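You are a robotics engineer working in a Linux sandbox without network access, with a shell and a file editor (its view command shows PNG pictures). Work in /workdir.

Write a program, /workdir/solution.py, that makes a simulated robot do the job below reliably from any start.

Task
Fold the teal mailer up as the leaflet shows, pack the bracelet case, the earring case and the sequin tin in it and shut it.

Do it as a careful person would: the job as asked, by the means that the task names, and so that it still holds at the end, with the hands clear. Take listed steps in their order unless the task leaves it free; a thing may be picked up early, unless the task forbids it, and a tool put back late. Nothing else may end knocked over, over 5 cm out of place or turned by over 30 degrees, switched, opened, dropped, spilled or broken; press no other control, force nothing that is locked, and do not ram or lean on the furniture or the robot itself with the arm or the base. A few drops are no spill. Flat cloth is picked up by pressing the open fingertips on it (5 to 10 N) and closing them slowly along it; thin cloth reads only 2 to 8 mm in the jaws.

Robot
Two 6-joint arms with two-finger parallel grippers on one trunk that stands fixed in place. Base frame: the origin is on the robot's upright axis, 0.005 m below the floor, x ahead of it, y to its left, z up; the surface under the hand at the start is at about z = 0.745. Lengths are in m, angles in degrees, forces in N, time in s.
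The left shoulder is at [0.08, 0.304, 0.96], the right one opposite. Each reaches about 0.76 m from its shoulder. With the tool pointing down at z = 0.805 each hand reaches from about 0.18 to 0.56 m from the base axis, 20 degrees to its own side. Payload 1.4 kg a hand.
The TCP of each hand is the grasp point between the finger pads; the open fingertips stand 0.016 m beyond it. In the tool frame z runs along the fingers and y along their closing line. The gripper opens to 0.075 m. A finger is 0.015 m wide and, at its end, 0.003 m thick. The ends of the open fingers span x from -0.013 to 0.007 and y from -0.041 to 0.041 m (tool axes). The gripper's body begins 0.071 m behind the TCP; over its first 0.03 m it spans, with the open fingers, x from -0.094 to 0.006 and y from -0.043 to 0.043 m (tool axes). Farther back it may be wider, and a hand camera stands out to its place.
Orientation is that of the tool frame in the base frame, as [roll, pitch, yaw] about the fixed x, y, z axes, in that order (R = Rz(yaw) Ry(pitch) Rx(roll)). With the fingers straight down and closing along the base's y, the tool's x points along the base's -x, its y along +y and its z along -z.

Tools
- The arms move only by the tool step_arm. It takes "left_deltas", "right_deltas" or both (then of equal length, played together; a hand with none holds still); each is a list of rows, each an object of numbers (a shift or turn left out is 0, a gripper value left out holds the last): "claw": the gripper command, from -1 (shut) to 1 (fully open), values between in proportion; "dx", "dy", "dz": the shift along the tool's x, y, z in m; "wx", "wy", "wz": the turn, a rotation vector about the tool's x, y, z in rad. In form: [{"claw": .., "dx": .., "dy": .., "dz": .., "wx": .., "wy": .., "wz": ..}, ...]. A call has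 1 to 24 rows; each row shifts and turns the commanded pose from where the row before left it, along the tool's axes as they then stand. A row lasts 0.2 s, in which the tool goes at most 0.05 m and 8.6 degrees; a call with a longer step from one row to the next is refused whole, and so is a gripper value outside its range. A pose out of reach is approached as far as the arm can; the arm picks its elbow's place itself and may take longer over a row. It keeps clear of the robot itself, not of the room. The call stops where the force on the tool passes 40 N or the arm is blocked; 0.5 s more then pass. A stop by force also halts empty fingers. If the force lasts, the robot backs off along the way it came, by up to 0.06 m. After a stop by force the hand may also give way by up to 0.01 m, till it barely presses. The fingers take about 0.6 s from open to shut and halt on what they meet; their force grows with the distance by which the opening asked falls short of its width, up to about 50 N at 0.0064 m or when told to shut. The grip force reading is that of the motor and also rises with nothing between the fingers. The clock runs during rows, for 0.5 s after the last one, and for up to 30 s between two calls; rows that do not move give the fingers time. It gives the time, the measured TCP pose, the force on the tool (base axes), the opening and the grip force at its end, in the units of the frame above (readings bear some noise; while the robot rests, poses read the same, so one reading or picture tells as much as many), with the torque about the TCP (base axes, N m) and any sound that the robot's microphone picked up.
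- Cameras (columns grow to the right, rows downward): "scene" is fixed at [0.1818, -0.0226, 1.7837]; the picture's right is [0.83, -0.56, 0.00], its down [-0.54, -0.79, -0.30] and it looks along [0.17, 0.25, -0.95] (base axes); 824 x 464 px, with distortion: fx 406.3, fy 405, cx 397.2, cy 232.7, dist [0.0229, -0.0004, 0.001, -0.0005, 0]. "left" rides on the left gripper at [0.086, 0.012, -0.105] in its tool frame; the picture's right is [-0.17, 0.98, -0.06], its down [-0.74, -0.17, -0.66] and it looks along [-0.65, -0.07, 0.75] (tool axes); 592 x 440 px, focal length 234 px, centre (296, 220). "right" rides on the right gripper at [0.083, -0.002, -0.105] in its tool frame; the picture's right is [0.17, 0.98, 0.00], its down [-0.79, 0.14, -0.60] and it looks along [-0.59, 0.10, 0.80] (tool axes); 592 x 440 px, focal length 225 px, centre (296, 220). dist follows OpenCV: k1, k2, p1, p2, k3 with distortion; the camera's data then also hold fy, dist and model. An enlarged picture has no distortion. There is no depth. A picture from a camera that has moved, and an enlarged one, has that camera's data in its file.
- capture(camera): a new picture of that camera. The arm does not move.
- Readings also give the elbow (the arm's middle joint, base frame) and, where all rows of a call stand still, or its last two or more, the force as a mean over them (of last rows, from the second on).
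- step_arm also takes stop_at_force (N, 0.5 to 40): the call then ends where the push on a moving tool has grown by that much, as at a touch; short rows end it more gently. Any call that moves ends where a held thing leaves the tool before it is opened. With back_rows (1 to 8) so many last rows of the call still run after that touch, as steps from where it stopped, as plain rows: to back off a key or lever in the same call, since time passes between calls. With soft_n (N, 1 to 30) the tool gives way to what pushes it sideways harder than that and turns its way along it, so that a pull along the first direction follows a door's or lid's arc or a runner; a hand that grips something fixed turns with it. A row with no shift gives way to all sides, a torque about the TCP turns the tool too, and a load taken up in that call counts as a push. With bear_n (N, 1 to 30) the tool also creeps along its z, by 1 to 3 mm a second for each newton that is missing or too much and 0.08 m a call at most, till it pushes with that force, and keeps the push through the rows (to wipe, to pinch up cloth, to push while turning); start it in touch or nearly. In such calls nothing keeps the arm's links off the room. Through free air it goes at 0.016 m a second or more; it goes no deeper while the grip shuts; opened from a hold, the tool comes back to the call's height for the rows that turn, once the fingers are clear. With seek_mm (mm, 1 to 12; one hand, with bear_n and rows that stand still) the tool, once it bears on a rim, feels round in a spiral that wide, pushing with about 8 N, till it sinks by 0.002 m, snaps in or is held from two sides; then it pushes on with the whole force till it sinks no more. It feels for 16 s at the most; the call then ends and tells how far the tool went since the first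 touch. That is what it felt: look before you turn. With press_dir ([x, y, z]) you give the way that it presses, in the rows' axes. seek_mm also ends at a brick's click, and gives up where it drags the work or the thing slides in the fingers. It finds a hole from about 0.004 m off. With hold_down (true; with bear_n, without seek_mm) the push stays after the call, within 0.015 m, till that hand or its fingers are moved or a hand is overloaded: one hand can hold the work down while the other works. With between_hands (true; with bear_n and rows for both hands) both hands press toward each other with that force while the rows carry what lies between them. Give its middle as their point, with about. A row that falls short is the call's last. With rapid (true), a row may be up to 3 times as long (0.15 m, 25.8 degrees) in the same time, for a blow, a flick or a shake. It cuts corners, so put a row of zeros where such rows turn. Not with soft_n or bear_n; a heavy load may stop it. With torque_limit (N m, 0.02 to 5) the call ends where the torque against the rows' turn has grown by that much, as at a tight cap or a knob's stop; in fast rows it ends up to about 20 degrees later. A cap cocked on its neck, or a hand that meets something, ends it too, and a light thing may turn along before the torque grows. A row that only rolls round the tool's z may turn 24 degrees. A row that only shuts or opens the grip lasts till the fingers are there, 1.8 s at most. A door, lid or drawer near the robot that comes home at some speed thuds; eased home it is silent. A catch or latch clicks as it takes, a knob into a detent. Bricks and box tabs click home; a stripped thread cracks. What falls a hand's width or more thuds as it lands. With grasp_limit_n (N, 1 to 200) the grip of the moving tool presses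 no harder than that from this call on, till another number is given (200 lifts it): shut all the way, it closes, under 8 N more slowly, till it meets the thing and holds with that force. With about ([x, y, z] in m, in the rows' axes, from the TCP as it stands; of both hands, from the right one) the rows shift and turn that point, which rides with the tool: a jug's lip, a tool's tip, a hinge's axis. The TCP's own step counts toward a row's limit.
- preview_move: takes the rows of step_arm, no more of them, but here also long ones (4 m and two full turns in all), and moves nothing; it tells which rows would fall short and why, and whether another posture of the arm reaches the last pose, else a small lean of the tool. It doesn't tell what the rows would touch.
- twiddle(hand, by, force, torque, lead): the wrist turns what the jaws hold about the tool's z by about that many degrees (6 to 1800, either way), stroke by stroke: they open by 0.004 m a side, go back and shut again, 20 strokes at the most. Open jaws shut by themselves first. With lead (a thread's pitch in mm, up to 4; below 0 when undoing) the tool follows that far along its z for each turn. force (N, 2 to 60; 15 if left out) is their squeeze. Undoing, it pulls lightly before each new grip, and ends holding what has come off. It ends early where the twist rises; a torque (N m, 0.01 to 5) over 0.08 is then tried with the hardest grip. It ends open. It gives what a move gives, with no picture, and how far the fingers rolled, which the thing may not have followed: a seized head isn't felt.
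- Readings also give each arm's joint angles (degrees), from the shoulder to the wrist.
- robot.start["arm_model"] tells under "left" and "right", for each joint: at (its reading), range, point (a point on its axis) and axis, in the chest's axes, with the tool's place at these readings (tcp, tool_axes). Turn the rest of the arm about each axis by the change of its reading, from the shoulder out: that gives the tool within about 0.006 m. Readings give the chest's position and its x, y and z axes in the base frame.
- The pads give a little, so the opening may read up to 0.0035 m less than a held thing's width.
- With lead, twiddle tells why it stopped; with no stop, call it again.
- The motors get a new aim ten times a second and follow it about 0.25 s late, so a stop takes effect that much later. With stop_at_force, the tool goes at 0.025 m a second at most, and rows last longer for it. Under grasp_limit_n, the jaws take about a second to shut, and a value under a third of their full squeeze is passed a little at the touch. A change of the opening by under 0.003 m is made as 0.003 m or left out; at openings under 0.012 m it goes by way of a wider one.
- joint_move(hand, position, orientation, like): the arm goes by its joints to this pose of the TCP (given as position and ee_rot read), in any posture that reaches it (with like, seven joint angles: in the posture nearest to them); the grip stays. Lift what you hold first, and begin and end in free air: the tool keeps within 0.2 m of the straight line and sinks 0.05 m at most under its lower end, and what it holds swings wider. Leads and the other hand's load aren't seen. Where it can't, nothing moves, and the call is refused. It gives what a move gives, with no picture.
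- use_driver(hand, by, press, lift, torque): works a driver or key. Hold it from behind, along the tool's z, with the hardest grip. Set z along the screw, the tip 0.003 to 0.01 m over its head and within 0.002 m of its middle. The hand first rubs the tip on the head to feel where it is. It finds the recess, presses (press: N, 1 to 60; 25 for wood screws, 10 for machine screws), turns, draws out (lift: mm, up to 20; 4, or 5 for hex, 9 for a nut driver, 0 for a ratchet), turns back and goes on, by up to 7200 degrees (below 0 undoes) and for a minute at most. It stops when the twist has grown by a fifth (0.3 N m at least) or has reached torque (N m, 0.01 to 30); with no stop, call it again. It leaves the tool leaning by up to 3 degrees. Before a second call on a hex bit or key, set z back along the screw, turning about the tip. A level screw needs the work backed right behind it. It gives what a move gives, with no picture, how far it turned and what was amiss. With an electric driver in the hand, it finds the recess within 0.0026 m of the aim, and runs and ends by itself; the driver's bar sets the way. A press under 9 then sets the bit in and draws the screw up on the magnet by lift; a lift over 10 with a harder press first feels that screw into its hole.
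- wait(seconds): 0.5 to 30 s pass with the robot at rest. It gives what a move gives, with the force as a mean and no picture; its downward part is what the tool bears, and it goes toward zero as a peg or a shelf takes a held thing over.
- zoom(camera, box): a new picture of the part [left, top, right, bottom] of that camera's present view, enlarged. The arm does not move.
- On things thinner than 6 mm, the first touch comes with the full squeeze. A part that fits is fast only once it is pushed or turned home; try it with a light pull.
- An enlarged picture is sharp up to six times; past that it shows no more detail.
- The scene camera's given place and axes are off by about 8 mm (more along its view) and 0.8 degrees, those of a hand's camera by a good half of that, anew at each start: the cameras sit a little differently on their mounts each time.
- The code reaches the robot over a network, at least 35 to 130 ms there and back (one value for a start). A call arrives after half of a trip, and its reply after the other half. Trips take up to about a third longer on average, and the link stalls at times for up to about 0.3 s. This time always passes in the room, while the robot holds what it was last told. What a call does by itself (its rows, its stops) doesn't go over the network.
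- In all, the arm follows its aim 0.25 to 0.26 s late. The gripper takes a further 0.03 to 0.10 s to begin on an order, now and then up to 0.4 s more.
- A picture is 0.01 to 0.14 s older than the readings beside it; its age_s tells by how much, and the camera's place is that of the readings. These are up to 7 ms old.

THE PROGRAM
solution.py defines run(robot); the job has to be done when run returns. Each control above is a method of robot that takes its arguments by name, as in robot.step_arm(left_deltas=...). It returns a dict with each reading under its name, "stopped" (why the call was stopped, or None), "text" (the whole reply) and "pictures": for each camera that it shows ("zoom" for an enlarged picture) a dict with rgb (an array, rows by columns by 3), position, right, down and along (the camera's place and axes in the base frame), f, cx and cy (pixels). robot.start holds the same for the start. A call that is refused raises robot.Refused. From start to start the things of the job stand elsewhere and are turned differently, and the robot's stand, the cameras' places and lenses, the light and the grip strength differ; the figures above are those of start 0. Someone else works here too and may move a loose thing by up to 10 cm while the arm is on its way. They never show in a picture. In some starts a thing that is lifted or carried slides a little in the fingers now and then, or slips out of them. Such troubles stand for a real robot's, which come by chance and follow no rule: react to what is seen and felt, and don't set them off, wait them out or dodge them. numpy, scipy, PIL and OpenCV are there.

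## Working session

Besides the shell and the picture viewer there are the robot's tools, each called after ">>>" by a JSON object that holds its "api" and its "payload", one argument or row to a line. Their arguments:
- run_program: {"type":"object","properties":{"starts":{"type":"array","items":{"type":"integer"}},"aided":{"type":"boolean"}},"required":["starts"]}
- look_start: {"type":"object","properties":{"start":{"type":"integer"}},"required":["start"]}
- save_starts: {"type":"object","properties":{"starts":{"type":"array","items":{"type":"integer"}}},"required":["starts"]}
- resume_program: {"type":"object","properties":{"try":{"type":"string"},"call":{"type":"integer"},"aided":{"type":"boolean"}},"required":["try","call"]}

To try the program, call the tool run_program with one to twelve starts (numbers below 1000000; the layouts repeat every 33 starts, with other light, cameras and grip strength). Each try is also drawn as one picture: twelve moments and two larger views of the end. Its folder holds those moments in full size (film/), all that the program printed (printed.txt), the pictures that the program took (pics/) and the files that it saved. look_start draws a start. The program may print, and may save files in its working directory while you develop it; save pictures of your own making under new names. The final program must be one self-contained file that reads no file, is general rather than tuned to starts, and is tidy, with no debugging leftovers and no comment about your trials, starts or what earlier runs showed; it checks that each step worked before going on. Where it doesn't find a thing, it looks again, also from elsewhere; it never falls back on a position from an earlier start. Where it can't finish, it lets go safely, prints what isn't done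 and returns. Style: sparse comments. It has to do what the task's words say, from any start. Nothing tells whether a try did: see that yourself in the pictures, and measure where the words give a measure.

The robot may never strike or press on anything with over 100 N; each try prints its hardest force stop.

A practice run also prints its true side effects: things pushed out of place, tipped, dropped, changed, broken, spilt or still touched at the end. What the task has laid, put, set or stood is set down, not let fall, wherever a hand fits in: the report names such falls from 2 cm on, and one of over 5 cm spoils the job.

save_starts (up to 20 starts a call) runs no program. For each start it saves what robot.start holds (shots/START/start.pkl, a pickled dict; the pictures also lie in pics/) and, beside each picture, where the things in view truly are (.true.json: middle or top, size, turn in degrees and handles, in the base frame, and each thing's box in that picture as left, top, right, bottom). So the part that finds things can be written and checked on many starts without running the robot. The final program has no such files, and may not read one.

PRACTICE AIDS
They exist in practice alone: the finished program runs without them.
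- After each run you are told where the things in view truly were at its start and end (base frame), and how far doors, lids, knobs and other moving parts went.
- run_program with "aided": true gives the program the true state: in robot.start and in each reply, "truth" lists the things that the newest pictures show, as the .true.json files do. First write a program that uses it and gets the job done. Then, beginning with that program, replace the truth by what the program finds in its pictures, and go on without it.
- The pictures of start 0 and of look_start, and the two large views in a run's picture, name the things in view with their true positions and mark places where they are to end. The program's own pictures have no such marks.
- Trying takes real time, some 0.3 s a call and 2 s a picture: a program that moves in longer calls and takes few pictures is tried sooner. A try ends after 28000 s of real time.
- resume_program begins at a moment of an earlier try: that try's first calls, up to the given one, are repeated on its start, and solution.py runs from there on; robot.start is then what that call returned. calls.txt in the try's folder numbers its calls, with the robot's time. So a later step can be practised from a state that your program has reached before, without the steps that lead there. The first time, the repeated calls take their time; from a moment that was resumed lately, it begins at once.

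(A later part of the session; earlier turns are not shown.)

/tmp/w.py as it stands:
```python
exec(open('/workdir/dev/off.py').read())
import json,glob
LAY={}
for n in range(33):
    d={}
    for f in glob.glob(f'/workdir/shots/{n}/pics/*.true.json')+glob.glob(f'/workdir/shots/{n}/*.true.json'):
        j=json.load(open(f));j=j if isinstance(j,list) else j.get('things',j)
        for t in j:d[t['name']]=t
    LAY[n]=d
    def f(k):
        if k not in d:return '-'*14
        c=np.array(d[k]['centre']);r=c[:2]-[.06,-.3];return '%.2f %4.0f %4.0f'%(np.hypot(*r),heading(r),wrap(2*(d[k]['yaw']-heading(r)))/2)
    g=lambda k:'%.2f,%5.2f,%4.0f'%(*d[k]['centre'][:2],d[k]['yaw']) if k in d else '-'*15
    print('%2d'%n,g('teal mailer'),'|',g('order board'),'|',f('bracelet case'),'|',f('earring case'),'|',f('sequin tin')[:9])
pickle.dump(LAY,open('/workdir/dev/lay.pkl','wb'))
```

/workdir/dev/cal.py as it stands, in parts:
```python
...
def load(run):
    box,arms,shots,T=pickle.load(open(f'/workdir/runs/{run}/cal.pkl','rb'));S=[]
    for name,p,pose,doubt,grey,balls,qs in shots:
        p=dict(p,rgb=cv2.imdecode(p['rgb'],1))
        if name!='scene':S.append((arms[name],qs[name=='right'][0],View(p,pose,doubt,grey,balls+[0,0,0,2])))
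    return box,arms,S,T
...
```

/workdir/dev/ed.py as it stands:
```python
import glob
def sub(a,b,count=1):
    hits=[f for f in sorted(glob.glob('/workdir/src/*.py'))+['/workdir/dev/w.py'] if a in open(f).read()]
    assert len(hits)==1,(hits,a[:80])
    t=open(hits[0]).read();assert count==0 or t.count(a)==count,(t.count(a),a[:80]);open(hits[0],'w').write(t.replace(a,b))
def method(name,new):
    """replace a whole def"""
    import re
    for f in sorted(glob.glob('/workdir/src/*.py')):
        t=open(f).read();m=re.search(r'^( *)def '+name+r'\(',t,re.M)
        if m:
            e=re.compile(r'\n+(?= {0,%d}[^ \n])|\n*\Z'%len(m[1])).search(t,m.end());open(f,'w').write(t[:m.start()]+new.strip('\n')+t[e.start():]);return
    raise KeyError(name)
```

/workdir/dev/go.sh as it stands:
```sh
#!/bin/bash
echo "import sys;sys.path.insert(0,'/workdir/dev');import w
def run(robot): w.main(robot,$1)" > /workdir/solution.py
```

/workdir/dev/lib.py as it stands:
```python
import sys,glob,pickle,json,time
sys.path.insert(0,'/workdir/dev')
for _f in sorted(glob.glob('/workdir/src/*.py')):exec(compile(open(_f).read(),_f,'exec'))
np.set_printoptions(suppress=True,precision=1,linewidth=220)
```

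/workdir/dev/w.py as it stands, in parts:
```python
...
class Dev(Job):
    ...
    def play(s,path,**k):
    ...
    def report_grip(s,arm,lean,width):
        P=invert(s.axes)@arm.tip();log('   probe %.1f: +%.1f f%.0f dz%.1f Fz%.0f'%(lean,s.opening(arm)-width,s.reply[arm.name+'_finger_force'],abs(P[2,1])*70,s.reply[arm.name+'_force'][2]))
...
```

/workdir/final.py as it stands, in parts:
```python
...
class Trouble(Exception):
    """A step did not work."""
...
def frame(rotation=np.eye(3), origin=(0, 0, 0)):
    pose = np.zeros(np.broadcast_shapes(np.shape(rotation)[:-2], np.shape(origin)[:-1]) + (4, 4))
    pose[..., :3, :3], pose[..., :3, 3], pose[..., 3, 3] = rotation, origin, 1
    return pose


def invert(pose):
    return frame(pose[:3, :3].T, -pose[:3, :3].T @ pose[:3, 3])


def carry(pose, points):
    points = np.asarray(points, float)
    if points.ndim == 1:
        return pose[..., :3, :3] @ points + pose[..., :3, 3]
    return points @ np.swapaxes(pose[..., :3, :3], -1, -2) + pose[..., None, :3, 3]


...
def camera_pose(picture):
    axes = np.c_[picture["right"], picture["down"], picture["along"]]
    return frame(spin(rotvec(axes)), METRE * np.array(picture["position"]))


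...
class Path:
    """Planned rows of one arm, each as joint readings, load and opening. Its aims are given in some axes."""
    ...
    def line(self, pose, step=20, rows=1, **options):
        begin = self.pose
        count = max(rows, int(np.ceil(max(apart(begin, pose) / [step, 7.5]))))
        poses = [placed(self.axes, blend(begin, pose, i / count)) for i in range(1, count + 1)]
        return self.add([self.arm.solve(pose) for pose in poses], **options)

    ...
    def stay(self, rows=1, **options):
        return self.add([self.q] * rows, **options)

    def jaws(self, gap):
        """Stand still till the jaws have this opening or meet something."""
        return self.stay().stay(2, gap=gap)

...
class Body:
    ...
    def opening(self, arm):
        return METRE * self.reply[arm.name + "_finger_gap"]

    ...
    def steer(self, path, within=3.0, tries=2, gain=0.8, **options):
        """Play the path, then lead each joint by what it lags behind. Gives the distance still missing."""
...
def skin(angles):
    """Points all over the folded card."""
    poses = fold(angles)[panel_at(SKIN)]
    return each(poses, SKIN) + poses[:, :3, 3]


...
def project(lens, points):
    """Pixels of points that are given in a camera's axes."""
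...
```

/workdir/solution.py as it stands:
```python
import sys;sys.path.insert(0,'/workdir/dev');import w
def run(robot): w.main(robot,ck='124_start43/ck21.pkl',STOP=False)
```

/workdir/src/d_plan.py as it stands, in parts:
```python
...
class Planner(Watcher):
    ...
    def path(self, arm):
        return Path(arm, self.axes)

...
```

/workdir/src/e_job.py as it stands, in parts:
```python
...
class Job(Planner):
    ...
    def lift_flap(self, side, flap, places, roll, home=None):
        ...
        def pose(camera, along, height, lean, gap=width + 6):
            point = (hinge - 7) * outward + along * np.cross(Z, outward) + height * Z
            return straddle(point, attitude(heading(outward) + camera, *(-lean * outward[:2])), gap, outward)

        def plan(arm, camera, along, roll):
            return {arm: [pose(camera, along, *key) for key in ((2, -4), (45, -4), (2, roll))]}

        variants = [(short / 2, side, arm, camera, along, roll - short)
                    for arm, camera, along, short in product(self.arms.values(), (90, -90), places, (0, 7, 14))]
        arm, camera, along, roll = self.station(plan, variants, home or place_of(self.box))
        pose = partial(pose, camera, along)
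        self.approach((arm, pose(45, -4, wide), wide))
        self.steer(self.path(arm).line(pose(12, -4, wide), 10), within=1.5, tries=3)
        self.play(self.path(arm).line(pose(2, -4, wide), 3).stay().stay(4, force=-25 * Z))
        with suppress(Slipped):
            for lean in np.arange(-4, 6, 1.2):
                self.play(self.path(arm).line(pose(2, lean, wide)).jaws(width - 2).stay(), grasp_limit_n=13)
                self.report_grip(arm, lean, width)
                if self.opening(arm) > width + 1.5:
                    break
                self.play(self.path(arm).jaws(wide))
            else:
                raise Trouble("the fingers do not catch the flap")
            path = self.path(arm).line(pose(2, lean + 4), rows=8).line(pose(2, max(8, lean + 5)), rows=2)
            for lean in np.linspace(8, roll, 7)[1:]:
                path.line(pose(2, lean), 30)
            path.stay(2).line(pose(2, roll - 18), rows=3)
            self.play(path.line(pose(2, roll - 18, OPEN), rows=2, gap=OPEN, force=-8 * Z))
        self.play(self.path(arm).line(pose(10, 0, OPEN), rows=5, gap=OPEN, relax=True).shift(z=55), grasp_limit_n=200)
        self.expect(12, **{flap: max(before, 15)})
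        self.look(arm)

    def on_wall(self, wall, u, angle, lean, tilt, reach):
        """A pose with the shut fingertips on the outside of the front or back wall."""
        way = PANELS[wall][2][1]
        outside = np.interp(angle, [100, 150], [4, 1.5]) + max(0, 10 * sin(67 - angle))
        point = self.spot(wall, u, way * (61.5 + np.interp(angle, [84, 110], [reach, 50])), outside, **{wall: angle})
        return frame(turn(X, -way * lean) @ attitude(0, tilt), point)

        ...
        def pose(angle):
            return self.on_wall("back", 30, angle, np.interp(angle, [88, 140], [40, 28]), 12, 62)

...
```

View /workdir/runs/124_start40/film.png

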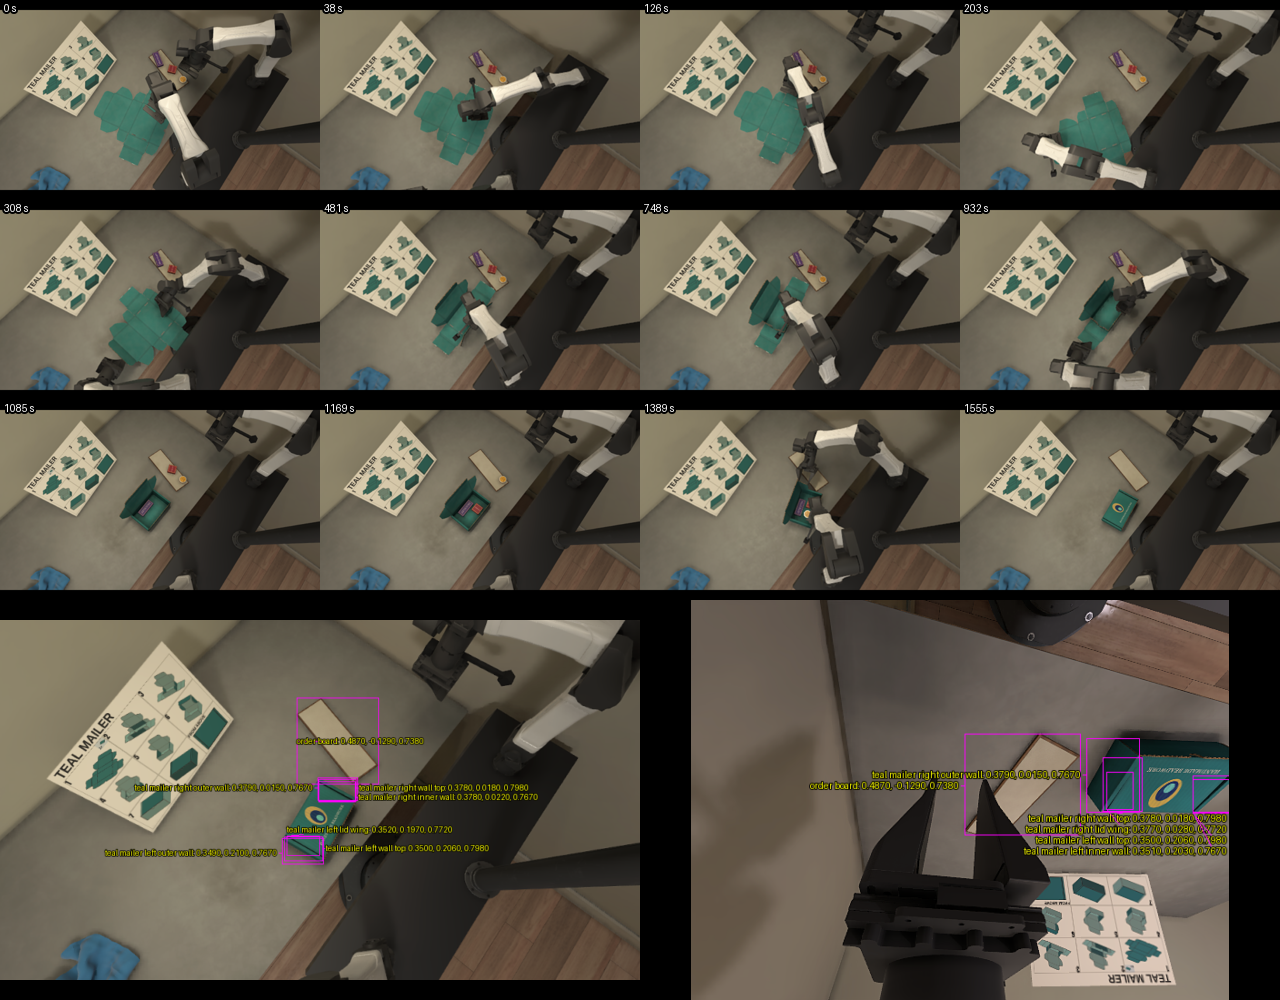

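```bash
cd /workdir && for r in 41 38 103; do sed -n '/press the right wall/,/pack the brace/p' runs/124_start$r/log.txt | cut -c1-190; done; cat dev/jl.py; sed -n '/start the left wall/,/start the right wall/p' runs/124_start61/log.txt | cut -c1-150 | head -90
```

```text
[14] press the right wall home #523 t=992 real=1635
  station 0 r l,180,10
  #527 458,202,739 y-83 B=89 F=89 L=-8 Lt=84 Rbe=90 Rfe=90 Ri=101 Ro=90 Rt=79 T=18 |579,0.92 e3,0,0
  #532 458,203,739 y-83 B=89 F=89 L=-8 Lt=84 Rbe=90 Rfe=90 Ri=98 Ro=90 Rt=82 T=18 |567,0.94 e4,0,0
[15] press the left wall home #532 t=1009 real=1652
  station 0 l l,0,10
  #535 458,203,739 y-83 B=89 F=89 L=-8 Lbe=90 Lfe=90 Li=95 Lo=90 Lt=84 Rt=82 T=18 |459,0.90 e0,0,0
  #540 457,203,739 y-83 B=89 F=89 L=-8 Lbe=90 Lfe=90 Li=90 Lo=90 Lt=89 Rt=82 T=18 |459,0.90 e0,1,0
[16] pack the bracelet case #540 t=1018 real=1663
[14] press the right wall home #491 t=927 real=1586
  station 0 r l,180,10
  #495 416,141,737 y-90 B=89 F=89 L=-7 Lt=84 Rbe=90 Rfe=90 Ri=101 Ro=90 Rt=78 T=19 |388,0.93 e3,0,-0
  #501 416,141,737 y-90 B=89 F=89 L=-7 Lt=84 Rbe=90 Rfe=90 Ri=94 Ro=90 Rt=85 T=19 |386,0.94 e4,0,-0
[15] press the left wall home #501 t=945 real=1603
  station 0 l l,0,10
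  #504 416,141,737 y-90 B=89 F=89 L=-7 Lbe=90 Lfe=90 Li=95 Lo=90 Lt=84 Rt=85 T=19 |399,0.82 e0,-1,-0
  #510 415,141,737 y-90 B=89 F=89 L=-7 Lbe=90 Lfe=90 Li=91 Lo=90 Lt=89 Rt=85 T=19 |396,0.90 e2,-1,-0
[16] pack the bracelet case #510 t=955 real=1615
[14] press the right wall home #605 t=1149 real=1936
  station 1 r l,180,10
  #609 375,286,744 y-87 B=89 F=89 L=-11 Lt=84 Rbe=90 Rfe=90 Ri=102 Ro=90 Rt=77 T=19 |412,0.90 e4,1,-1
  #614 375,287,744 y-87 B=89 F=89 L=-11 Lt=84 Rbe=90 Rfe=90 Ri=94 Ro=90 Rt=85 T=19 |396,0.82 e6,1,-1
[15] press the left wall home #614 t=1166 real=1953
  station 1 l l,0,10
  #617 375,287,744 y-87 B=89 F=89 L=-11 Lbe=90 Lfe=90 Li=96 Lo=90 Lt=84 Rt=85 T=19 |356,0.88 e1,1,-0
  #623 375,287,744 y-87 B=89 F=89 L=-11 Lbe=90 Lfe=90 Li=88 Lo=90 Lt=91 Rt=85 T=19 |366,0.90 e3,1,-1
[16] pack the bracelet case #623 t=1175 real=1965
"""jl.py run a b: tip pose (mailer axes), lag, per call"""
import sys,glob,os;sys.path.insert(0,'/workdir/dev');os.chdir('/tmp');from w import *
d=f'/workdir/runs/{sys.argv[1]}/';lo,hi=map(int,sys.argv[2:4])
D=[pickle.load(open(f,'rb')) for f in sorted(glob.glob(d+'ck*.pkl'))];D=[x for x in D if x[0]<=lo][-1][2]
L=pickle.load(open([f for f in sorted(glob.glob(d+'look_*.pkl')) if int(f[-8:-4])>lo][0],'rb'));AX=L['prior'][0]@np.diag([SIGN[L['side']],1,1,1.]);o=[];last=None
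for l in open(d+'joints.txt'):
    n,a,fn,goal,q,*_=json.loads(l)
    if lo<=n<=hi:
        A=D['arms'][a];p,g=(carry(invert(AX),A.tip(np.array(x))[:3,3]) for x in(q,goal));o.append((f'\n{fn} {a[0]} ' if (fn,a)!=last else '')+f'#{n} %d,%d,%d(%d,%d,%d)'%(*np.round(p),*np.round(p-g)));last=fn,a
print(' '.join(o))
[3] start the left wall #68 t=139 real=294
  station 0 l l,-90,0,52
  #71 320,456,736 y-96 F=30 |418,0.92 e1,-5,0
   probe -4.0: +-3.3 f0 dz1.5 Fz26
   probe -2.8: +-2.7 f2 dz1.1 Fz23
   probe -1.6: +-0.6 f0 dz1.4 Fz23
   probe -0.4: +-0.8 f0 dz0.2 Fz22
   probe 0.8: +-1.1 f0 dz1.1 Fz23
   probe 2.0: +-1.4 f0 dz2.4 Fz22
   probe 3.2: +-1.8 f0 dz3.5 Fz22
   probe 4.4: +-0.9 f0 dz5.0 Fz23
   probe 5.6: +-2.1 f0 dz6.4 Fz22
  TROUBLE Trouble('the fingers do not catch the flap') lift_flap:197<attempt:877
  #97 319,454,736 y-96 F=30 |280,0.99 e-1,0,0 Lbe-4
  #101 319,454,736 y-96 F=30 |434,0.97 e-1,-5,0 Lfe+4
  thing sequin tin [ 2.7 -0.2 -4. ]
  thing earring case [ 0.9 -2.6 -2. ]
  thing bracelet case [-2.4  1.4 -1.3]
  station 2 l l,-90,0,52
  #105 319,454,736 y-96 F=30 |415,0.91 e-0,-5,0
   probe -4.0: +-0.6 f2 dz2.3 Fz27
   probe -2.8: +-1.5 f4 dz2.0 Fz24
   probe -1.6: +-0.6 f0 dz1.2 Fz24
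   probe -0.4: +-0.7 f0 dz0.4 Fz24
   probe 0.8: +-0.9 f0 dz1.3 Fz23
   probe 2.0: +-1.1 f0 dz2.4 Fz23
   probe 3.2: +-1.4 f0 dz4.0 Fz24
   probe 4.4: +-2.1 f0 dz5.4 Fz23
   probe 5.6: +-1.7 f0 dz6.7 Fz22
  TROUBLE Trouble('the fingers do not catch the flap') lift_flap:197<attempt:877
  #131 318,451,736 y-96 F=30 |284,0.99 e-1,-0,-0 Lbe-4
  #135 318,451,736 y-96 F=30 |437,0.97 e-1,-5,-0 Lt-8 Li+4
  thing sequin tin [ 2.7 -0.3 -4. ]
  thing earring case [ 0.9 -2.6 -2. ]
  thing bracelet case [-2.8  1.4 -1.4]
  station 4 l l,-90,0,45
  #139 318,451,736 y-96 F=30 |416,0.92 e0,-5,-0 Lt-7 Li+5
   probe -4.0: +-0.5 f0 dz2.1 Fz26
   probe -2.8: +-1.5 f5 dz2.0 Fz23
   probe -1.6: +-3.0 f1 dz1.9 Fz23
   probe -0.4: +-0.9 f0 dz0.6 Fz24
   probe 0.8: +-0.7 f0 dz0.6 Fz23
   probe 2.0: +-1.1 f0 dz1.8 Fz23
   probe 3.2: +-1.5 f0 dz3.1 Fz23
   probe 4.4: +-1.2 f0 dz5.0 Fz22
   probe 5.6: +-2.0 f0 dz5.9 Fz24
  TROUBLE Trouble('the fingers do not catch the flap') lift_flap:197<attempt:877
  #166 316,447,736 y-96 F=30 |287,0.99 e-0,0,-0 Lbe-4 Lt-7 Li+5
  #170 316,447,736 y-96 F=30 |441,0.97 e-1,-5,-0 Lt-7 Li+4
  thing sequin tin [ 2.7 -0.2 -4. ]
  thing earring case [ 0.9 -2.6 -2. ]
  thing bracelet case [-2.5  1.3 -1.4]
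  station 4 l l,-90,0,52
  #174 316,447,736 y-96 F=30 |419,0.92 e1,-4,-0 Lt-6 Li+5
   probe -4.0: +-1.9 f2 dz1.9 Fz24
   probe -2.8: +-1.9 f3 dz1.9 Fz23
   probe -1.6: +-0.5 f0 dz1.4 Fz23
   probe -0.4: +-0.7 f0 dz0.3 Fz22
   probe 0.8: +-0.9 f0 dz1.3 Fz24
   probe 2.0: +-1.2 f0 dz2.6 Fz23
   probe 3.2: +-1.1 f0 dz3.9 Fz23
   probe 4.4: +-1.7 f0 dz5.5 Fz22
   probe 5.6: +-1.7 f0 dz6.7 Fz22
  TROUBLE Trouble('the fingers do not catch the flap') lift_flap:197<attempt:877
  #199 314,444,736 y-97 F=30 |289,0.99 e-1,-0,-0 Lbe-4 Lt-6 Li+5
  #203 314,444,736 y-97 F=30 |442,0.97 e-2,-5,-0 Lt-6 Li+4
  thing sequin tin [ 2.7 -0.3 -4. ]
  thing earring case [ 0.9 -2.6 -2. ]
  thing bracelet case [-2.4  1.3 -1.4]
  station 6 l l,-90,0,45
  #207 314,444,736 y-97 F=30 |420,0.92 e-0,-4,-0 Lt-6 Li+4
   probe -4.0: +-0.9 f0 dz2.6 Fz26
   probe -2.8: +0.2 f9 dz1.8 Fz23
   probe -1.6: +0.1 f14 dz1.9 Fz24
   probe -0.4: +0.1 f14 dz1.0 Fz23
   probe 0.8: +0.1 f15 dz0.4 Fz23
   probe 2.0: +-1.1 f0 dz1.7 Fz22
   probe 3.2: +-1.3 f0 dz3.0 Fz22
   probe 4.4: +-1.3 f0 dz4.5 Fz24
   probe 5.6: +-0.8 f0 dz5.8 Fz23
  TROUBLE Trouble('the fingers do not catch the flap') lift_flap:197<attempt:877
  #234 313,444,736 y-97 F=30 |290,0.99 e-0,-1,-1 Lbe-4 Lt-6 Li+4
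  #238 313,444,736 y-97 F=30 |442,0.97 e-1,-6,-0 Lt-6 Li+4
  thing sequin tin [ 2.7 -0.3 -4. ]
  thing earring case [ 0.9 -2.6 -2. ]
  thing bracelet case [-2.4  1.3 -1.4]
  station 6 l l,-90,0,52
  #242 313,444,736 y-97 F=30 |419,0.93 e1,-5,-0 Lt-5 Li+4
   probe -4.0: +-1.8 f0 dz2.2 Fz26
   probe -2.8: +2.0 f9 dz1.7 Fz22
```

```bash
cd /workdir && python3 dev/vt.py 124_start61:105; python3 dev/jl.py 124_start61 105 128; sed -n 1,8p runs/124_start61/log.txt | cut -c1-200; sed -n '/start the left wall/,/start the right wall/p' runs/124_start35/log.txt | cut -c1-150 | head -50; grep -c "do not catch" runs/1[12]*/log.txt | grep -v ":0"
```

```text
415,0.91 

lift_flap l #106 196,0,9(-2,0,-1) #107 198,-1,10(0,-1,1) #108 201,-1,1(3,-1,1) #109 206,-2,-1(8,-2,0) #110 210,0,-1(11,-1,0) #111 204,2,1(6,2,1) #112 210,2,2(12,2,1) #113 203,1,0(5,1,-1) #114 209,1,1(11,1,0) #115 202,1,0(3,1,-1) #116 209,1,2(10,1,0) #117 202,1,2(3,1,-1) #118 209,1,3(10,1,0) #119 201,0,1(2,0,-2) #120 207,0,2(9,0,-1) #121 201,1,2(2,1,-2) #122 208,1,4(10,1,0) #123 201,1,3(2,1,-2) #124 207,1,5(9,1,0) #125 200,1,4(2,1,-2) #126 207,0,5(9,0,-1) 
let_go l #127 211,1,9(4,0,5) #128 203,-2,77(-1,-2,-3)
[0] find the mailer #2 t=2 real=0
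  cal 10 [0.3 1.6 0.9] [ 1.7 -1.2  0.3  0.   0.2 -1.4] [ 7.3 -1.8 -0.9] [-2.4 -0.2  1.2  4.8  0.2  3.6] [2.9 4.7 0.6]
  box err [-3.1 -6.5  2.6] -2.32 [0.735, 0.738]
  box [312.9 199.5 -82.2] edge 175 -0.22 things ['seq', 'ear', 'bra']
[1] free the blank #30 t=43 real=171
[2] start the front wall #30 t=43 real=171
  station 6965>18 L360,415,-82
  #34 316,206,736 y-80 |438,0.99 e0,-1,0
[3] start the left wall #57 t=125 real=244
  station 3792>5 L356,190,-174
  #60 468,107,748 y-176 F=27 |524,0.97 e2,-3,0
  #68 380,168,748 y-176 F=26 |538,0.94 e3,-1,-0
  station 4 l l,90,0,52
  #71 380,168,748 y-176 F=26 |317,0.76 e0,-0,-0
   probe -4.0: +-0.5 f0 dz4.8 Fz25
   probe -2.8: +-0.5 f0 dz3.5 Fz22
   probe -1.6: +-0.2 f0 dz2.6 Fz21
   probe -0.4: +-2.1 f2 dz1.5 Fz20
   probe 0.8: +-1.5 f7 dz1.2 Fz20
   probe 2.0: +-0.7 f8 dz1.3 Fz22
   probe 3.2: +-0.8 f0 dz0.8 Fz23
   probe 4.4: +-0.8 f0 dz0.3 Fz23
   probe 5.6: +-0.9 f0 dz1.0 Fz21
  TROUBLE Trouble('the fingers do not catch the flap') lift_flap:197<attempt:877
  #96 376,166,748 y-176 F=26 |367,0.94 e0,0,0
  #100 376,166,748 y-176 F=26 |534,0.96 e1,-1,0 Lt-6 Li+5
  thing bracelet case [ 2.6  1.7 -2.4]
  thing earring case [1.5 4.7 2. ]
  thing sequin tin [-2.8 -0.9 -7.4]
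  station 7 l l,90,0,52
  #104 376,166,748 y-176 F=26 |319,0.77 e-1,-0,0 Lt-6 Li+5
   probe -4.0: +-2.8 f0 dz4.2 Fz24
   probe -2.8: +-2.8 f0 dz2.9 Fz21
   probe -1.6: +-2.8 f0 dz2.0 Fz21
   probe -0.4: +-1.4 f3 dz1.3 Fz20
   probe 0.8: +-0.9 f0 dz0.9 Fz21
   probe 2.0: +-0.3 f0 dz0.1 Fz20
   probe 3.2: +-1.3 f0 dz0.7 Fz20
   probe 4.4: +-0.9 f0 dz1.7 Fz21
   probe 5.6: +-1.1 f0 dz2.9 Fz22
  TROUBLE Trouble('the fingers do not catch the flap') lift_flap:197<attempt:877
  #129 371,165,748 y-175 F=26 |363,0.94 e0,1,0
  #133 371,165,748 y-175 F=26 Lt=1 |535,0.96 e-0,-1,-0 Lt-6 Li+4
  thing bracelet case [ 2.5  1.5 -2.2]
  thing earring case [ 1.   3.8 -4.9]
  thing sequin tin [-2.6 -1.5 -5.7]
  station 10>5 L355,173,-146
  #137 371,165,748 y-175 F=26 Lt=1 |518,0.94 e3,-0,-0 Lt-6 Li+5 Ri-4
  #145 380,159,748 y-149 F=26 Lt=1 |553,0.98 e1,-2,-0 Lt-6 Li+5
  station 1 l l,-90,0,52
  #148 380,159,748 y-149 F=26 Lt=1 |437,0.97 e-9,4,-0 Lt-5 Li+6
   probe -4.0: +0.9 f10 dz3.5 Fz23
   probe -2.8: +8.4 f9 dz2.9 Fz22
  #160 379,158,748 y-149 F=26 Li=23 |443,0.97 e-11,4,-0
[4] start the right wall #160 t=337 real=538
runs/119_start18/log.txt:1
runs/119_start24/log.txt:5
runs/119_start26/log.txt:2
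runs/124_start35/log.txt:2
runs/124_start40/log.txt:1
runs/124_start41/log.txt:1
runs/124_start54/log.txt:1
runs/124_start61/log.txt:5
```

View /workdir/dev/a.png

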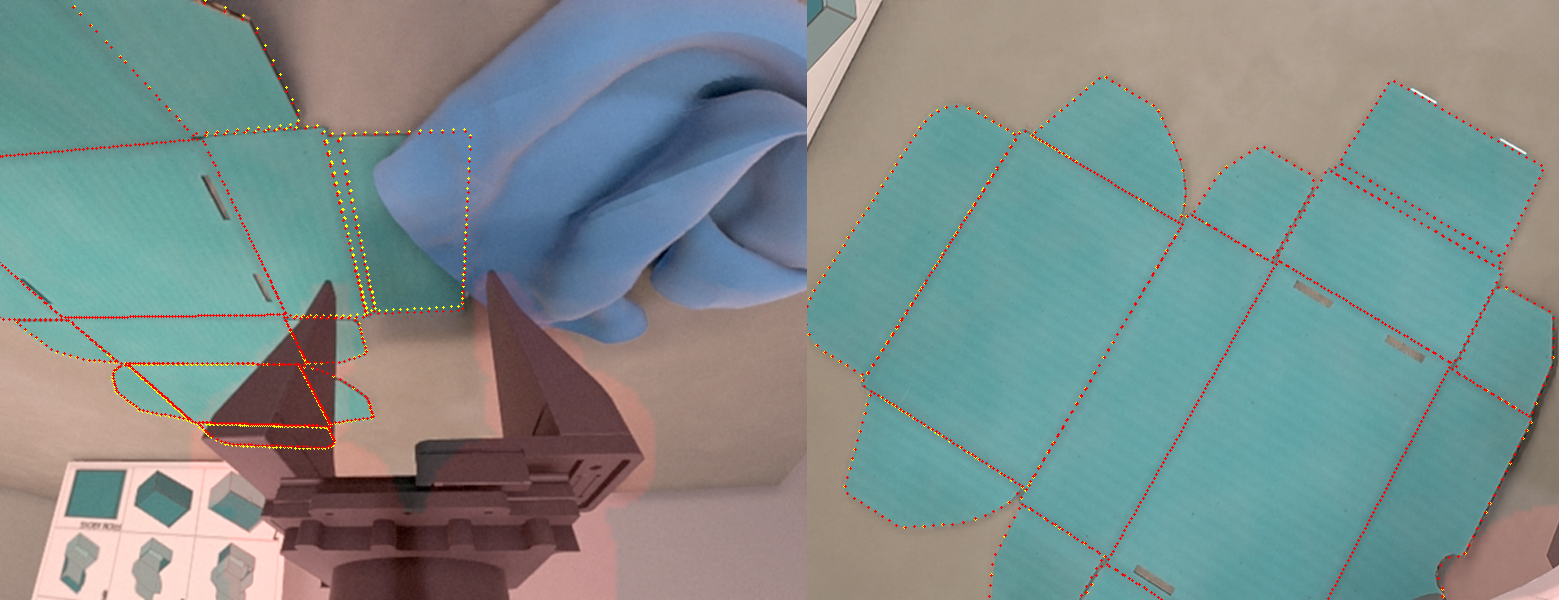

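```bash
cd /workdir && cat > dev/probe.py <<'EOF'
import sys,glob,os,re;sys.path.insert(0,'/workdir/dev');os.chdir('/tmp');from w import *
for d in sorted(glob.glob(f'/workdir/runs/{sys.argv[1]}_*/')):
    if not os.path.exists(d+'ck02.pkl'):continue
    A=pickle.load(open(d+'ck02.pkl','rb'))[2]['arms'];J=[json.loads(l) for l in open(d+'joints.txt')]
    seq=[];cur=[]
    for n,a,fn,goal,q,*_ in J:
        if fn=='lift_flap':cur.append((n,A[a],np.array(goal),np.array(q)))
        elif cur:seq.append(cur);cur=[]
    P=[];cur=[]
    for l in open(d+'log.txt'):
        m=re.match(r' +probe (\S+): \+(\S+) f(\S+)',l)
        if m:cur.append(float(m[2]))
        elif cur:P.append(cur);cur=[]
    o=[]
    for s,p in zip(seq,P):
        g0=s[0][1].tip(s[0][2]);y=g0[:3,1]*np.sign(-g0[2,1])
        off=[((a.tip(q)-a.tip(g))[:3,3]@y) for n,a,g,q in s]
        k=next(i for i,(n,a,g,q) in enumerate(s) if a.tip(g)[2,3]<g0[2,3]-5)
        o.append(' '.join('%d'%round(x) for x in off[k:k+min(2*len(p),8)])+f'({len(p)}{"" if p[-1]>1.5 else "X"})')
    print(d.split('start')[1][:-1],' | '.join(o))
EOF
python3 dev/probe.py 124; python3 dev/probe.py 119
```

```text
103 4 10 5 3(2) | 5 11 5 3(2) | 3 8 2 1(2) | 3 8 2 2(2) | 0 4 -3 -2(2) | 0 4 -3 -3(2)
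33 2 4 0 2(2) | 1 6 0 1(2) | 1 7 0 1(2) | -1 4 -2 -2(2) | -2 2 -4 -2(2)
35 3 4 1 1(2) | 3 7 1 1(2) | -4 1 -5 -1 -7 -4 -9 -5(9X) | -5 2 -6 0 -7 -3 -8 -5(9X) | -1 3 -2 -2(2) | 4 6 2 1(2) | 1 6 -1 1(2)
36 7 11 7 3(2) | 6 11 3 3(2) | 1 4(1) | 2 3(1) | 1 3 -2 -2(2)
38 6 12 6 6(2) | 6 11 10 5(2) | 2 2(1) | 1 3(1) | 1 3 -2 -2(2)
39 11(2) | 9 15 9 6(2) | 7 12(1) | 0 1(1) | 2 4 7 1(2)
40 6 10 5 2(2) | 1 4(1) | -1 2(1) | -1 2 7 0 6 -1 5 -1(9X) | 0 3(1)
41 6 9 12 5 11 5 10 5(9X) | 6 8 3 2(2) | 4 8 3 1(2) | 0 3(1) | 1 6 0 1(2) | -2 3 -4 -3(2)
43 8 14 8 3(2) | 8 13 6 4(2) | 2 3(1) | -1 0(1) | 1 1(1)
54 3 7 10 5 9 3 9 3(9X) | 6 10 5 2(2) | 3 8 2 2(2) | 1 5 1 0(2) | 0 2(1) | 1 3 -2 -3(2)
61 3 9 3 3(2) | 3 9 4 4(2) | 3 10 5 5 11 4 10 4(9X) | 3 8 11 6 12 5 11 4(9X) | 3 6 11 4 9 1 8 1(9X) | 2 8 11 5 11 4 11 4(9X) | 2 8 4 4 8 2 8 2(9X) | 4 7 5 3(2) | 2 2(1) | 0 3(1)
63 3 9 3 2 -3 -1(3) | 5 11 4 2(2) | 1 2(1) | 1 3(1) | 1 0(1)
12 8 14 9 5(2) | 8 11 4 3(2) | 1 4 -3 1 -3 -3(3) | 0 3(1) | -2 1 -3 -3(2)
16 5 8 4 2(2) | 6 9 4 3(2) | 2 3(1) | 0 5 0 0(2) | 1 4 -1 -1(2)
17 8 12 7 5(2) | 7 13 6 5(2) | 11 15 9 7(2) | 1 6 0 0(2) | 3 4(1) | 3 4(1)
18 5 10 10 4 9 4 10 3(9X) | 3 10 5 3(2) | 4 10 4 2(2) | 1 2(1) | 2 3 -2 -1(2) | 0 4 -2 -2(2)
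19 6 11 6 4(2) | 7 12 5 4(2) | -1 2 -3 -3(2) | -1 3 -2 -1(2) | 0 2(1)
20 6 12 6 3(2) | 8 12 6 4(2) | -2 3 -3 -4(2) | 1 3 -2 -2(2) | -2 3 -3 -2(2) | -2 3 -4 -3(2)
21 3 7 4 1(2) | 2 8 1 0(2) | 2 7 1 2(2) | 0 4(1) | 0 2(1)
22 5 11 5 2(2) | 7 12 6 1(2) | 1 4 0 -1(2) | 1 3(1X) | 1 3(1)
23 8 11 8 3(2) | 7 11 5 1(2) | 1 5 0 0(2) | 1 2(1) | 0 2(1)
24 4 11 5 3(2) | 3 8 3 2(2) | 2 5 -1 0 -4 -4 1 -2(4) | 2 6 -1 0 -6 -4 -10 -9(9X) | 2 3 -3 -1 -8 -6 -12 -10(9X) | 2 3 -2 0 -6 -5 -11 -10(9X) | 2 7 1 0 -5 -4 -11 -8(9X) | 2 6 1 0 -5 -5 -11 -10(9X)
25 3 7 3 2(2) | 4 8 3 2(2) | 1 3 -3 -1(2) | 2 3(1) | -2 3 -3 -3(2)
26 5 10 15 6 10 5 9 4(9X) | 4 11 5 2(2) | 1 9 7 4 4 -1 3 -3(9X) | 0 5 0 0(2) | 0 2 -1 -2(2) | 2 4 0 0(2)
```

```bash
cd /workdir && cat > /tmp/e.py <<'EOF'
exec(open('/workdir/dev/ed.py').read())
sub('''        self.steer(self.path(arm).line(pose(12, -4, wide), 10), within=1.5, tries=3)
        self.play(self.path(arm).line(pose(2, -4, wide), 3).stay().stay(4, force=-25 * Z))
        with suppress(Slipped):
            for lean in np.arange(-4, 6, 1.2):
                self.play(self.path(arm).line(pose(2, lean, wide)).jaws(width - 2).stay(), grasp_limit_n=13)
                self.report_grip(arm, lean, width)
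                if self.opening(arm) > width + 1.5:
                    break
                self.play(self.path(arm).jaws(wide))
            else:
                raise Trouble("the fingers do not catch the flap")
''','''        with suppress(Slipped):
            lean = self.catch_edge(arm, partial(pose, gap=wide), width, outward)
''')
sub('''    def on_wall(self, wall, u, angle, lean, tilt, reach):
''','''    def catch_edge(self, arm, pose, width, outward):
        """Squeeze at one lean after another till a fingertip catches the edge. If they stray, set them down anew."""
        def stray():
            return (arm.tip() - arm.tip(arm.goal))[:3, 3] @ self.axes[:3, :3] @ outward

        wide, landed, shift = arm.gap, np.inf, 0
        for lean in np.arange(-4, 6, 1.2):
            if abs(stray() - landed) > 5 or stray() + shift < -5:
                shift = np.clip(1 - landed, 0, 6)
                axes = self.axes @ frame(origin=shift * outward)
                self.steer(Path(arm, axes).line(pose(12, lean), 10, rows=3, relax=True), within=1.5, tries=3)
                self.play(Path(arm, axes).line(pose(2, lean), 3).stay().stay(4, force=-25 * Z))
                landed = stray()
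            self.play(Path(arm, axes).line(pose(2, lean)).jaws(width - 2).stay(), grasp_limit_n=13)
            self.report_grip(arm, lean, width)
            if self.opening(arm) > width + 1.5:
                return lean
            self.play(Path(arm).jaws(wide))
        raise Trouble("the fingers do not catch the flap")

    def on_wall(self, wall, u, angle, lean, tilt, reach):
''')
EOF
python3 /tmp/e.py; bash dev/go.sh "ck='124_start61/ck03.pkl',STOP=False,until=4"; sed -n '/start the tuck/,/raise the back/p' runs/119_start24/log.txt | grep -v thing | cut -c1-150 | head -40
```

```text
(no output)
```

>>> {"api": "resume_program", "payload": {
  "try": "124_start61",
  "call": 68,
  "aided": true
}}

```text
start 61: the program ran to its end; ended at 208 s after 42 calls; force stops 1, the hardest at 44 N; side effects: none; picture: runs/127_start61/film.png
truly, at the start (base frame, m): teal mailer middle [0.316, 0.206, 0.736], turned -80.0 degrees; bracelet case middle [0.527, -0.137, 0.752], turned -46.0 degrees; teal mailer inside top [0.32, 0.206, 0.738], turned -80.0 degrees; earring case middle [0.433, -0.16, 0.752], turned -152.0 degrees; sequin tin middle [0.345, -0.151, 0.752], turned -71.0 degrees; teal mailer right outer wall middle [0.339, 0.078, 0.736], turned to 0.0 degrees (shut 90.0, open 0.0); teal mailer front wall middle [0.225, 0.189, 0.736], turned to 0.0 degrees (shut 90.0, open 0.0); order board middle [0.448, -0.152, 0.739], turned -79.0 degrees; teal mailer right front ear middle [0.247, 0.069, 0.736], turned to -0.0 degrees (shut 90.0, open 0.0); teal mailer right wall top middle [0.345, 0.043, 0.736], turned to 0.0 degrees (shut 90.0, open 0.0); teal mailer right inner wall middle [0.351, 0.009, 0.736], turned to 0.0 degrees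 (shut 90.0, open 0.0); teal mailer back wall middle [0.408, 0.222, 0.736], turned to -0.0 degrees (shut 90.0, open 0.0); teal mailer right back ear middle [0.428, 0.101, 0.736], turned to 0.0 degrees (shut 90.0, open 0.0); teal mailer left outer wall middle [0.293, 0.334, 0.736], turned to 0.0 degrees (shut 90.0, open 0.0); teal mailer left front ear middle [0.204, 0.31, 0.736], turned to -0.0 degrees (shut 90.0, open 0.0); teal mailer left back ear middle [0.385, 0.342, 0.736], turned to 0.0 degrees (shut 90.0, open 0.0)
truly, at the end (base frame, m): teal mailer middle [0.319, 0.45, 0.736], turned -96.0 degrees; bracelet case middle [0.527, -0.137, 0.752], turned -46.0 degrees; teal mailer inside top [0.323, 0.45, 0.738], turned -96.0 degrees; earring case middle [0.433, -0.16, 0.752], turned -152.0 degrees; sequin tin middle [0.345, -0.151, 0.752], turned -71.0 degrees; teal mailer left inner wall middle [0.338, 0.646, 0.749], turned to 23.4 degrees (shut 90.0, open 0.0); teal mailer left wall top middle [0.335, 0.614, 0.736], turned to 0.0 degrees (shut 90.0, open 0.0); teal mailer left outer wall middle [0.331, 0.58, 0.736], turned to -0.0 degrees (shut 90.0, open 0.0); polishing cloth middle [0.328, 0.762, 0.75], its own corners [[0.358, 0.857, 0.735], [0.308, 0.852, 0.742], [0.324, 0.659, 0.756], [0.421, 0.75, 0.735]], 30% lying open; teal mailer left front ear middle [0.243, 0.581, 0.751], turned to 0.0 degrees (shut 90.0, open 0.0); teal mailer left back ear middle [0.422, 0.563, 0.736], turned to 0.0 degrees (shut 90.0, open 0.0); teal mailer left lid wing middle [0.514, 0.542, 0.736], turned to 0.0 degrees (shut 90.0, open 0.0); teal mailer front wall middle [0.231, 0.459, 0.752], turned to 29.9 degrees (shut 90.0, open 0.0); teal mailer back wall middle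 [0.411, 0.441, 0.736], turned to -0.0 degrees (shut 90.0, open 0.0); teal mailer lid middle [0.502, 0.432, 0.736], turned to 0.0 degrees (shut 90.0, open 0.0); order board middle [0.448, -0.152, 0.739], turned -79.0 degrees
truly, parts that move: teal mailer right outer wall turns from 90 (shut) to 0 (open) degrees: 0 at the start, 0 to 0.1 on the way, 0.1 at the end; teal mailer front wall turns from 90 (shut) to 0 (open) degrees: 0 at the start, 0 to 30 on the way, 29.9 at the end; teal mailer right front ear turns from 90 (shut) to 0 (open) degrees: -0 at the start, -0 to -0 on the way, 0 at the end; teal mailer right wall top turns from 90 (shut) to 0 (open) degrees: 0 at the start, 0 to 0 on the way, -0 at the end; teal mailer right inner wall turns from 90 (shut) to 0 (open) degrees: 0 at the start, 0 to 0 on the way, 0 at the end; teal mailer back wall turns from 90 (shut) to 0 (open) degrees: -0 at the start, -0.1 to -0 on the way, -0 at the end; teal mailer right back ear turns from 90 (shut) to 0 (open) degrees: 0 at the start, 0 to 0 on the way, 0 at the end; teal mailer left outer wall turns from 90 (shut) to 0 (open) degrees: 0 at the start, 0 to 0.3 on the way, -0 at the end
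While trying to start the left wall: stopped in row 9 (left hand): the force on the tool passed its limit at 44 N (the readings are from after the stop); the commanded pose is now the measured one.
```

```bash
cd /workdir && cat runs/127_start61/log.txt | cut -c1-220;  bash dev/go.sh "ck='124_start35/ck03.pkl',STOP=False,until=4"
```

```text
[3] start the left wall #68 t=0 real=0
  station 0 l l,-90,0,52
  #71 320,456,736 y-96 F=30 |418,0.92 e1,-5,0
  #75 !! stopped in row 9 (left hand): the force on the tool passed its limit at 44 N (the readings are from after the stop); the commanded pose is now the measured one
  TROUBLE Trouble('stopped in row 9 (left hand): the force on the tool passed its limit at 44 N (the readings are from after the stop); the commanded pose is now the measured one') play:402<play:13<catch_edge:210<lift_fl
  #82 320,456,736 y-96 F=30 |279,0.99 e-1,-0,0 Lbe-4
  #86 320,456,736 y-96 F=30 |431,0.96 e-1,-6,0
  thing sequin tin [ 2.7 -0.2 -4. ]
  thing bracelet case [-2.5  1.3 -1.4]
  thing earring case [ 0.9 -2.6 -2. ]
  station 2 l l,-90,0,52
  #90 320,456,736 y-96 F=30 |417,0.92 e0,-5,0
   probe -4.0: +-2.5 f3 dz2.3 Fz25
   probe -2.8: +-0.9 f4 dz2.0 Fz25
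   probe -1.6: +2.4 f8 dz1.8 Fz26
  #110 319,450,736 y-96 F=30 Li=23 |420,0.91 e-1,-6,0
DONE #110 t=208 real=231
```

>>> {"api": "resume_program", "payload": {
  "try": "124_start35",
  "call": 57,
  "aided": true
}}

```text
start 35: the program ran to its end; ended at 183 s after 30 calls; force stops 0; side effects: none; picture: runs/128_start35/film.png
truly, at the start (base frame, m): teal mailer middle [0.468, 0.107, 0.748], turned -176.0 degrees; bracelet case middle [0.423, -0.353, 0.764], turned 69.0 degrees; teal mailer inside top [0.469, 0.103, 0.749], turned -176.0 degrees; earring case middle [0.375, -0.254, 0.764], turned 15.0 degrees; sequin tin middle [0.321, -0.17, 0.764], turned 84.0 degrees; teal mailer right outer wall middle [0.339, 0.098, 0.748], turned to 0.0 degrees (shut 90.0, open 0.0); teal mailer right wall top middle [0.304, 0.095, 0.748], turned to 0.0 degrees (shut 90.0, open 0.0); teal mailer right inner wall middle [0.27, 0.093, 0.748], turned to 0.0 degrees (shut 90.0, open 0.0); teal mailer right front ear middle [0.34, 0.19, 0.748], turned to -0.0 degrees (shut 90.0, open 0.0); teal mailer right back ear middle [0.353, 0.007, 0.748], turned to 0.0 degrees (shut 90.0, open 0.0); teal mailer front wall middle [0.462, 0.2, 0.748], turned to 0.0 degrees (shut 90.0, open 0.0); teal mailer right lid wing middle [0.372, -0.086, 0.748], turned to 0.0 degrees (shut 90.0, open 0.0); teal mailer back wall middle [0.475, 0.014, 0.748], turned to -0.0 degrees (shut 90.0, open 0.0); order board middle [0.377, -0.287, 0.751], turned -145.0 degrees; teal mailer tuck flap middle [0.488, -0.164, 0.748], turned to -0.0 degrees (shut 90.0, open 0.0); teal mailer lid middle [0.482, -0.077, 0.748], turned to 0.0 degrees (shut 90.0, open 0.0)
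truly, at the end (base frame, m): teal mailer middle [0.373, 0.166, 0.748], turned -175.0 degrees; bracelet case middle [0.423, -0.353, 0.764], turned 69.0 degrees; teal mailer inside top [0.373, 0.162, 0.749], turned -175.0 degrees; earring case middle [0.375, -0.254, 0.764], turned 15.0 degrees; sequin tin middle [0.321, -0.17, 0.764], turned 84.0 degrees; teal mailer left inner wall middle [0.569, 0.182, 0.76], turned to 23.0 degrees (shut 90.0, open 0.0); teal mailer left wall top middle [0.537, 0.18, 0.748], turned to -0.0 degrees (shut 90.0, open 0.0); teal mailer left outer wall middle [0.503, 0.177, 0.748], turned to -0.0 degrees (shut 90.0, open 0.0); teal mailer left front ear middle [0.488, 0.265, 0.762], turned to 0.0 degrees (shut 90.0, open 0.0); teal mailer left back ear middle [0.503, 0.085, 0.748], turned to 0.0 degrees (shut 90.0, open 0.0); teal mailer left lid wing middle [0.498, -0.009, 0.748], turned to 0.0 degrees (shut 90.0, open 0.0); teal mailer front wall middle [0.366, 0.256, 0.762], turned to 26.9 degrees (shut 90.0, open 0.0); teal mailer back wall middle [0.381, 0.074, 0.748], turned to -0.0 degrees (shut 90.0, open 0.0); teal mailer lid middle [0.388, -0.017, 0.748], turned to 0.1 degrees (shut 90.0, open 0.0); order board middle [0.377, -0.287, 0.751], turned -145.0 degrees; teal mailer right outer wall middle [0.244, 0.156, 0.748], turned to 0.0 degrees (shut 90.0, open 0.0)
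truly, parts that move: teal mailer right outer wall turns from 90 (shut) to 0 (open) degrees: 0 at the start, 0 to 0.2 on the way, 0 at the end; teal mailer right wall top turns from 90 (shut) to 0 (open) degrees: 0 at the start, 0 to 0 on the way, -0 at the end; teal mailer right inner wall turns from 90 (shut) to 0 (open) degrees: 0 at the start, 0 to 0 on the way, -0 at the end; teal mailer right front ear turns from 90 (shut) to 0 (open) degrees: -0 at the start, -0 to -0 on the way, 0 at the end; teal mailer right back ear turns from 90 (shut) to 0 (open) degrees: 0 at the start, 0 to 0 on the way, 0 at the end; teal mailer front wall turns from 90 (shut) to 0 (open) degrees: 0 at the start, 0 to 55.9 on the way, 26.9 at the end; teal mailer right lid wing turns from 90 (shut) to 0 (open) degrees: 0 at the start, 0 to 0 on the way, 0 at the end; teal mailer back wall turns from 90 (shut) to 0 (open) degrees: -0 at the start, -0 to 1.2 on the way, -0 at the end
```

```bash
cd /workdir && cat runs/128_start35/log.txt | cut -c1-220
```

```text
[3] start the left wall #57 t=0 real=0
  station 3792>5 L356,190,-174
  #60 468,107,748 y-176 F=27 |523,0.97 e3,-1,0
  #68 379,168,748 y-176 F=27 |535,0.94 e2,-1,0
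  station 4 l l,90,0,52
  #71 379,168,748 y-176 F=27 |317,0.76 e-0,1,0
   probe -4.0: +-0.4 f0 dz4.7 Fz25
   probe -2.8: +-0.4 f0 dz3.7 Fz22
   probe -1.6: +8.2 f13 dz3.8 Fz24
  #87 373,166,748 y-175 F=27 Li=23 |370,0.93 e-9,-2,-0 Li-4
DONE #87 t=183 real=103
```

```bash
cd /workdir && cat > dev/clut.py <<'EOF'
import sys,glob,os;sys.path.insert(0,'/workdir/dev');os.chdir('/tmp');from w import *
ims=[]
for r in sys.argv[1:]:
    d=f'/workdir/runs/{r}/';D=pickle.load(open(d+'ck02.pkl','rb'))[2];p=D['scene'];im=p['rgb'][...,::-1].copy();C=invert(D['scene_error']@camera_pose(p));im=cv2.copyMakeBorder(im,0,60,60,0,0)
    F=D['room'].fixed;F=F[F[:,2]<D['box'][2,3]+10]
    for x,y in project(p,carry(C,F)):cv2.circle(im,(int(x)+60,int(y)),1,(0,0,255),-1)
    for f in sorted(glob.glob(d+'ck*.pkl'))[2:9]:
        E=pickle.load(open(f,'rb'))[2]
        for x,y in project(p,carry(C@E['box'],skin(E['angles'])[:230])):cv2.circle(im,(int(x)+60,int(y)),0,(0,255,255),-1)
    ims.append(im[:,:620])
cv2.imwrite('/workdir/dev/a.png',np.vstack([np.hstack(ims[i:i+3]) for i in range(0,len(ims),3)]))
EOF
python3 dev/clut.py 124_start61 124_start63 124_start103 124_start33 124_start35 124_start36
```

```text
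(no output)
```

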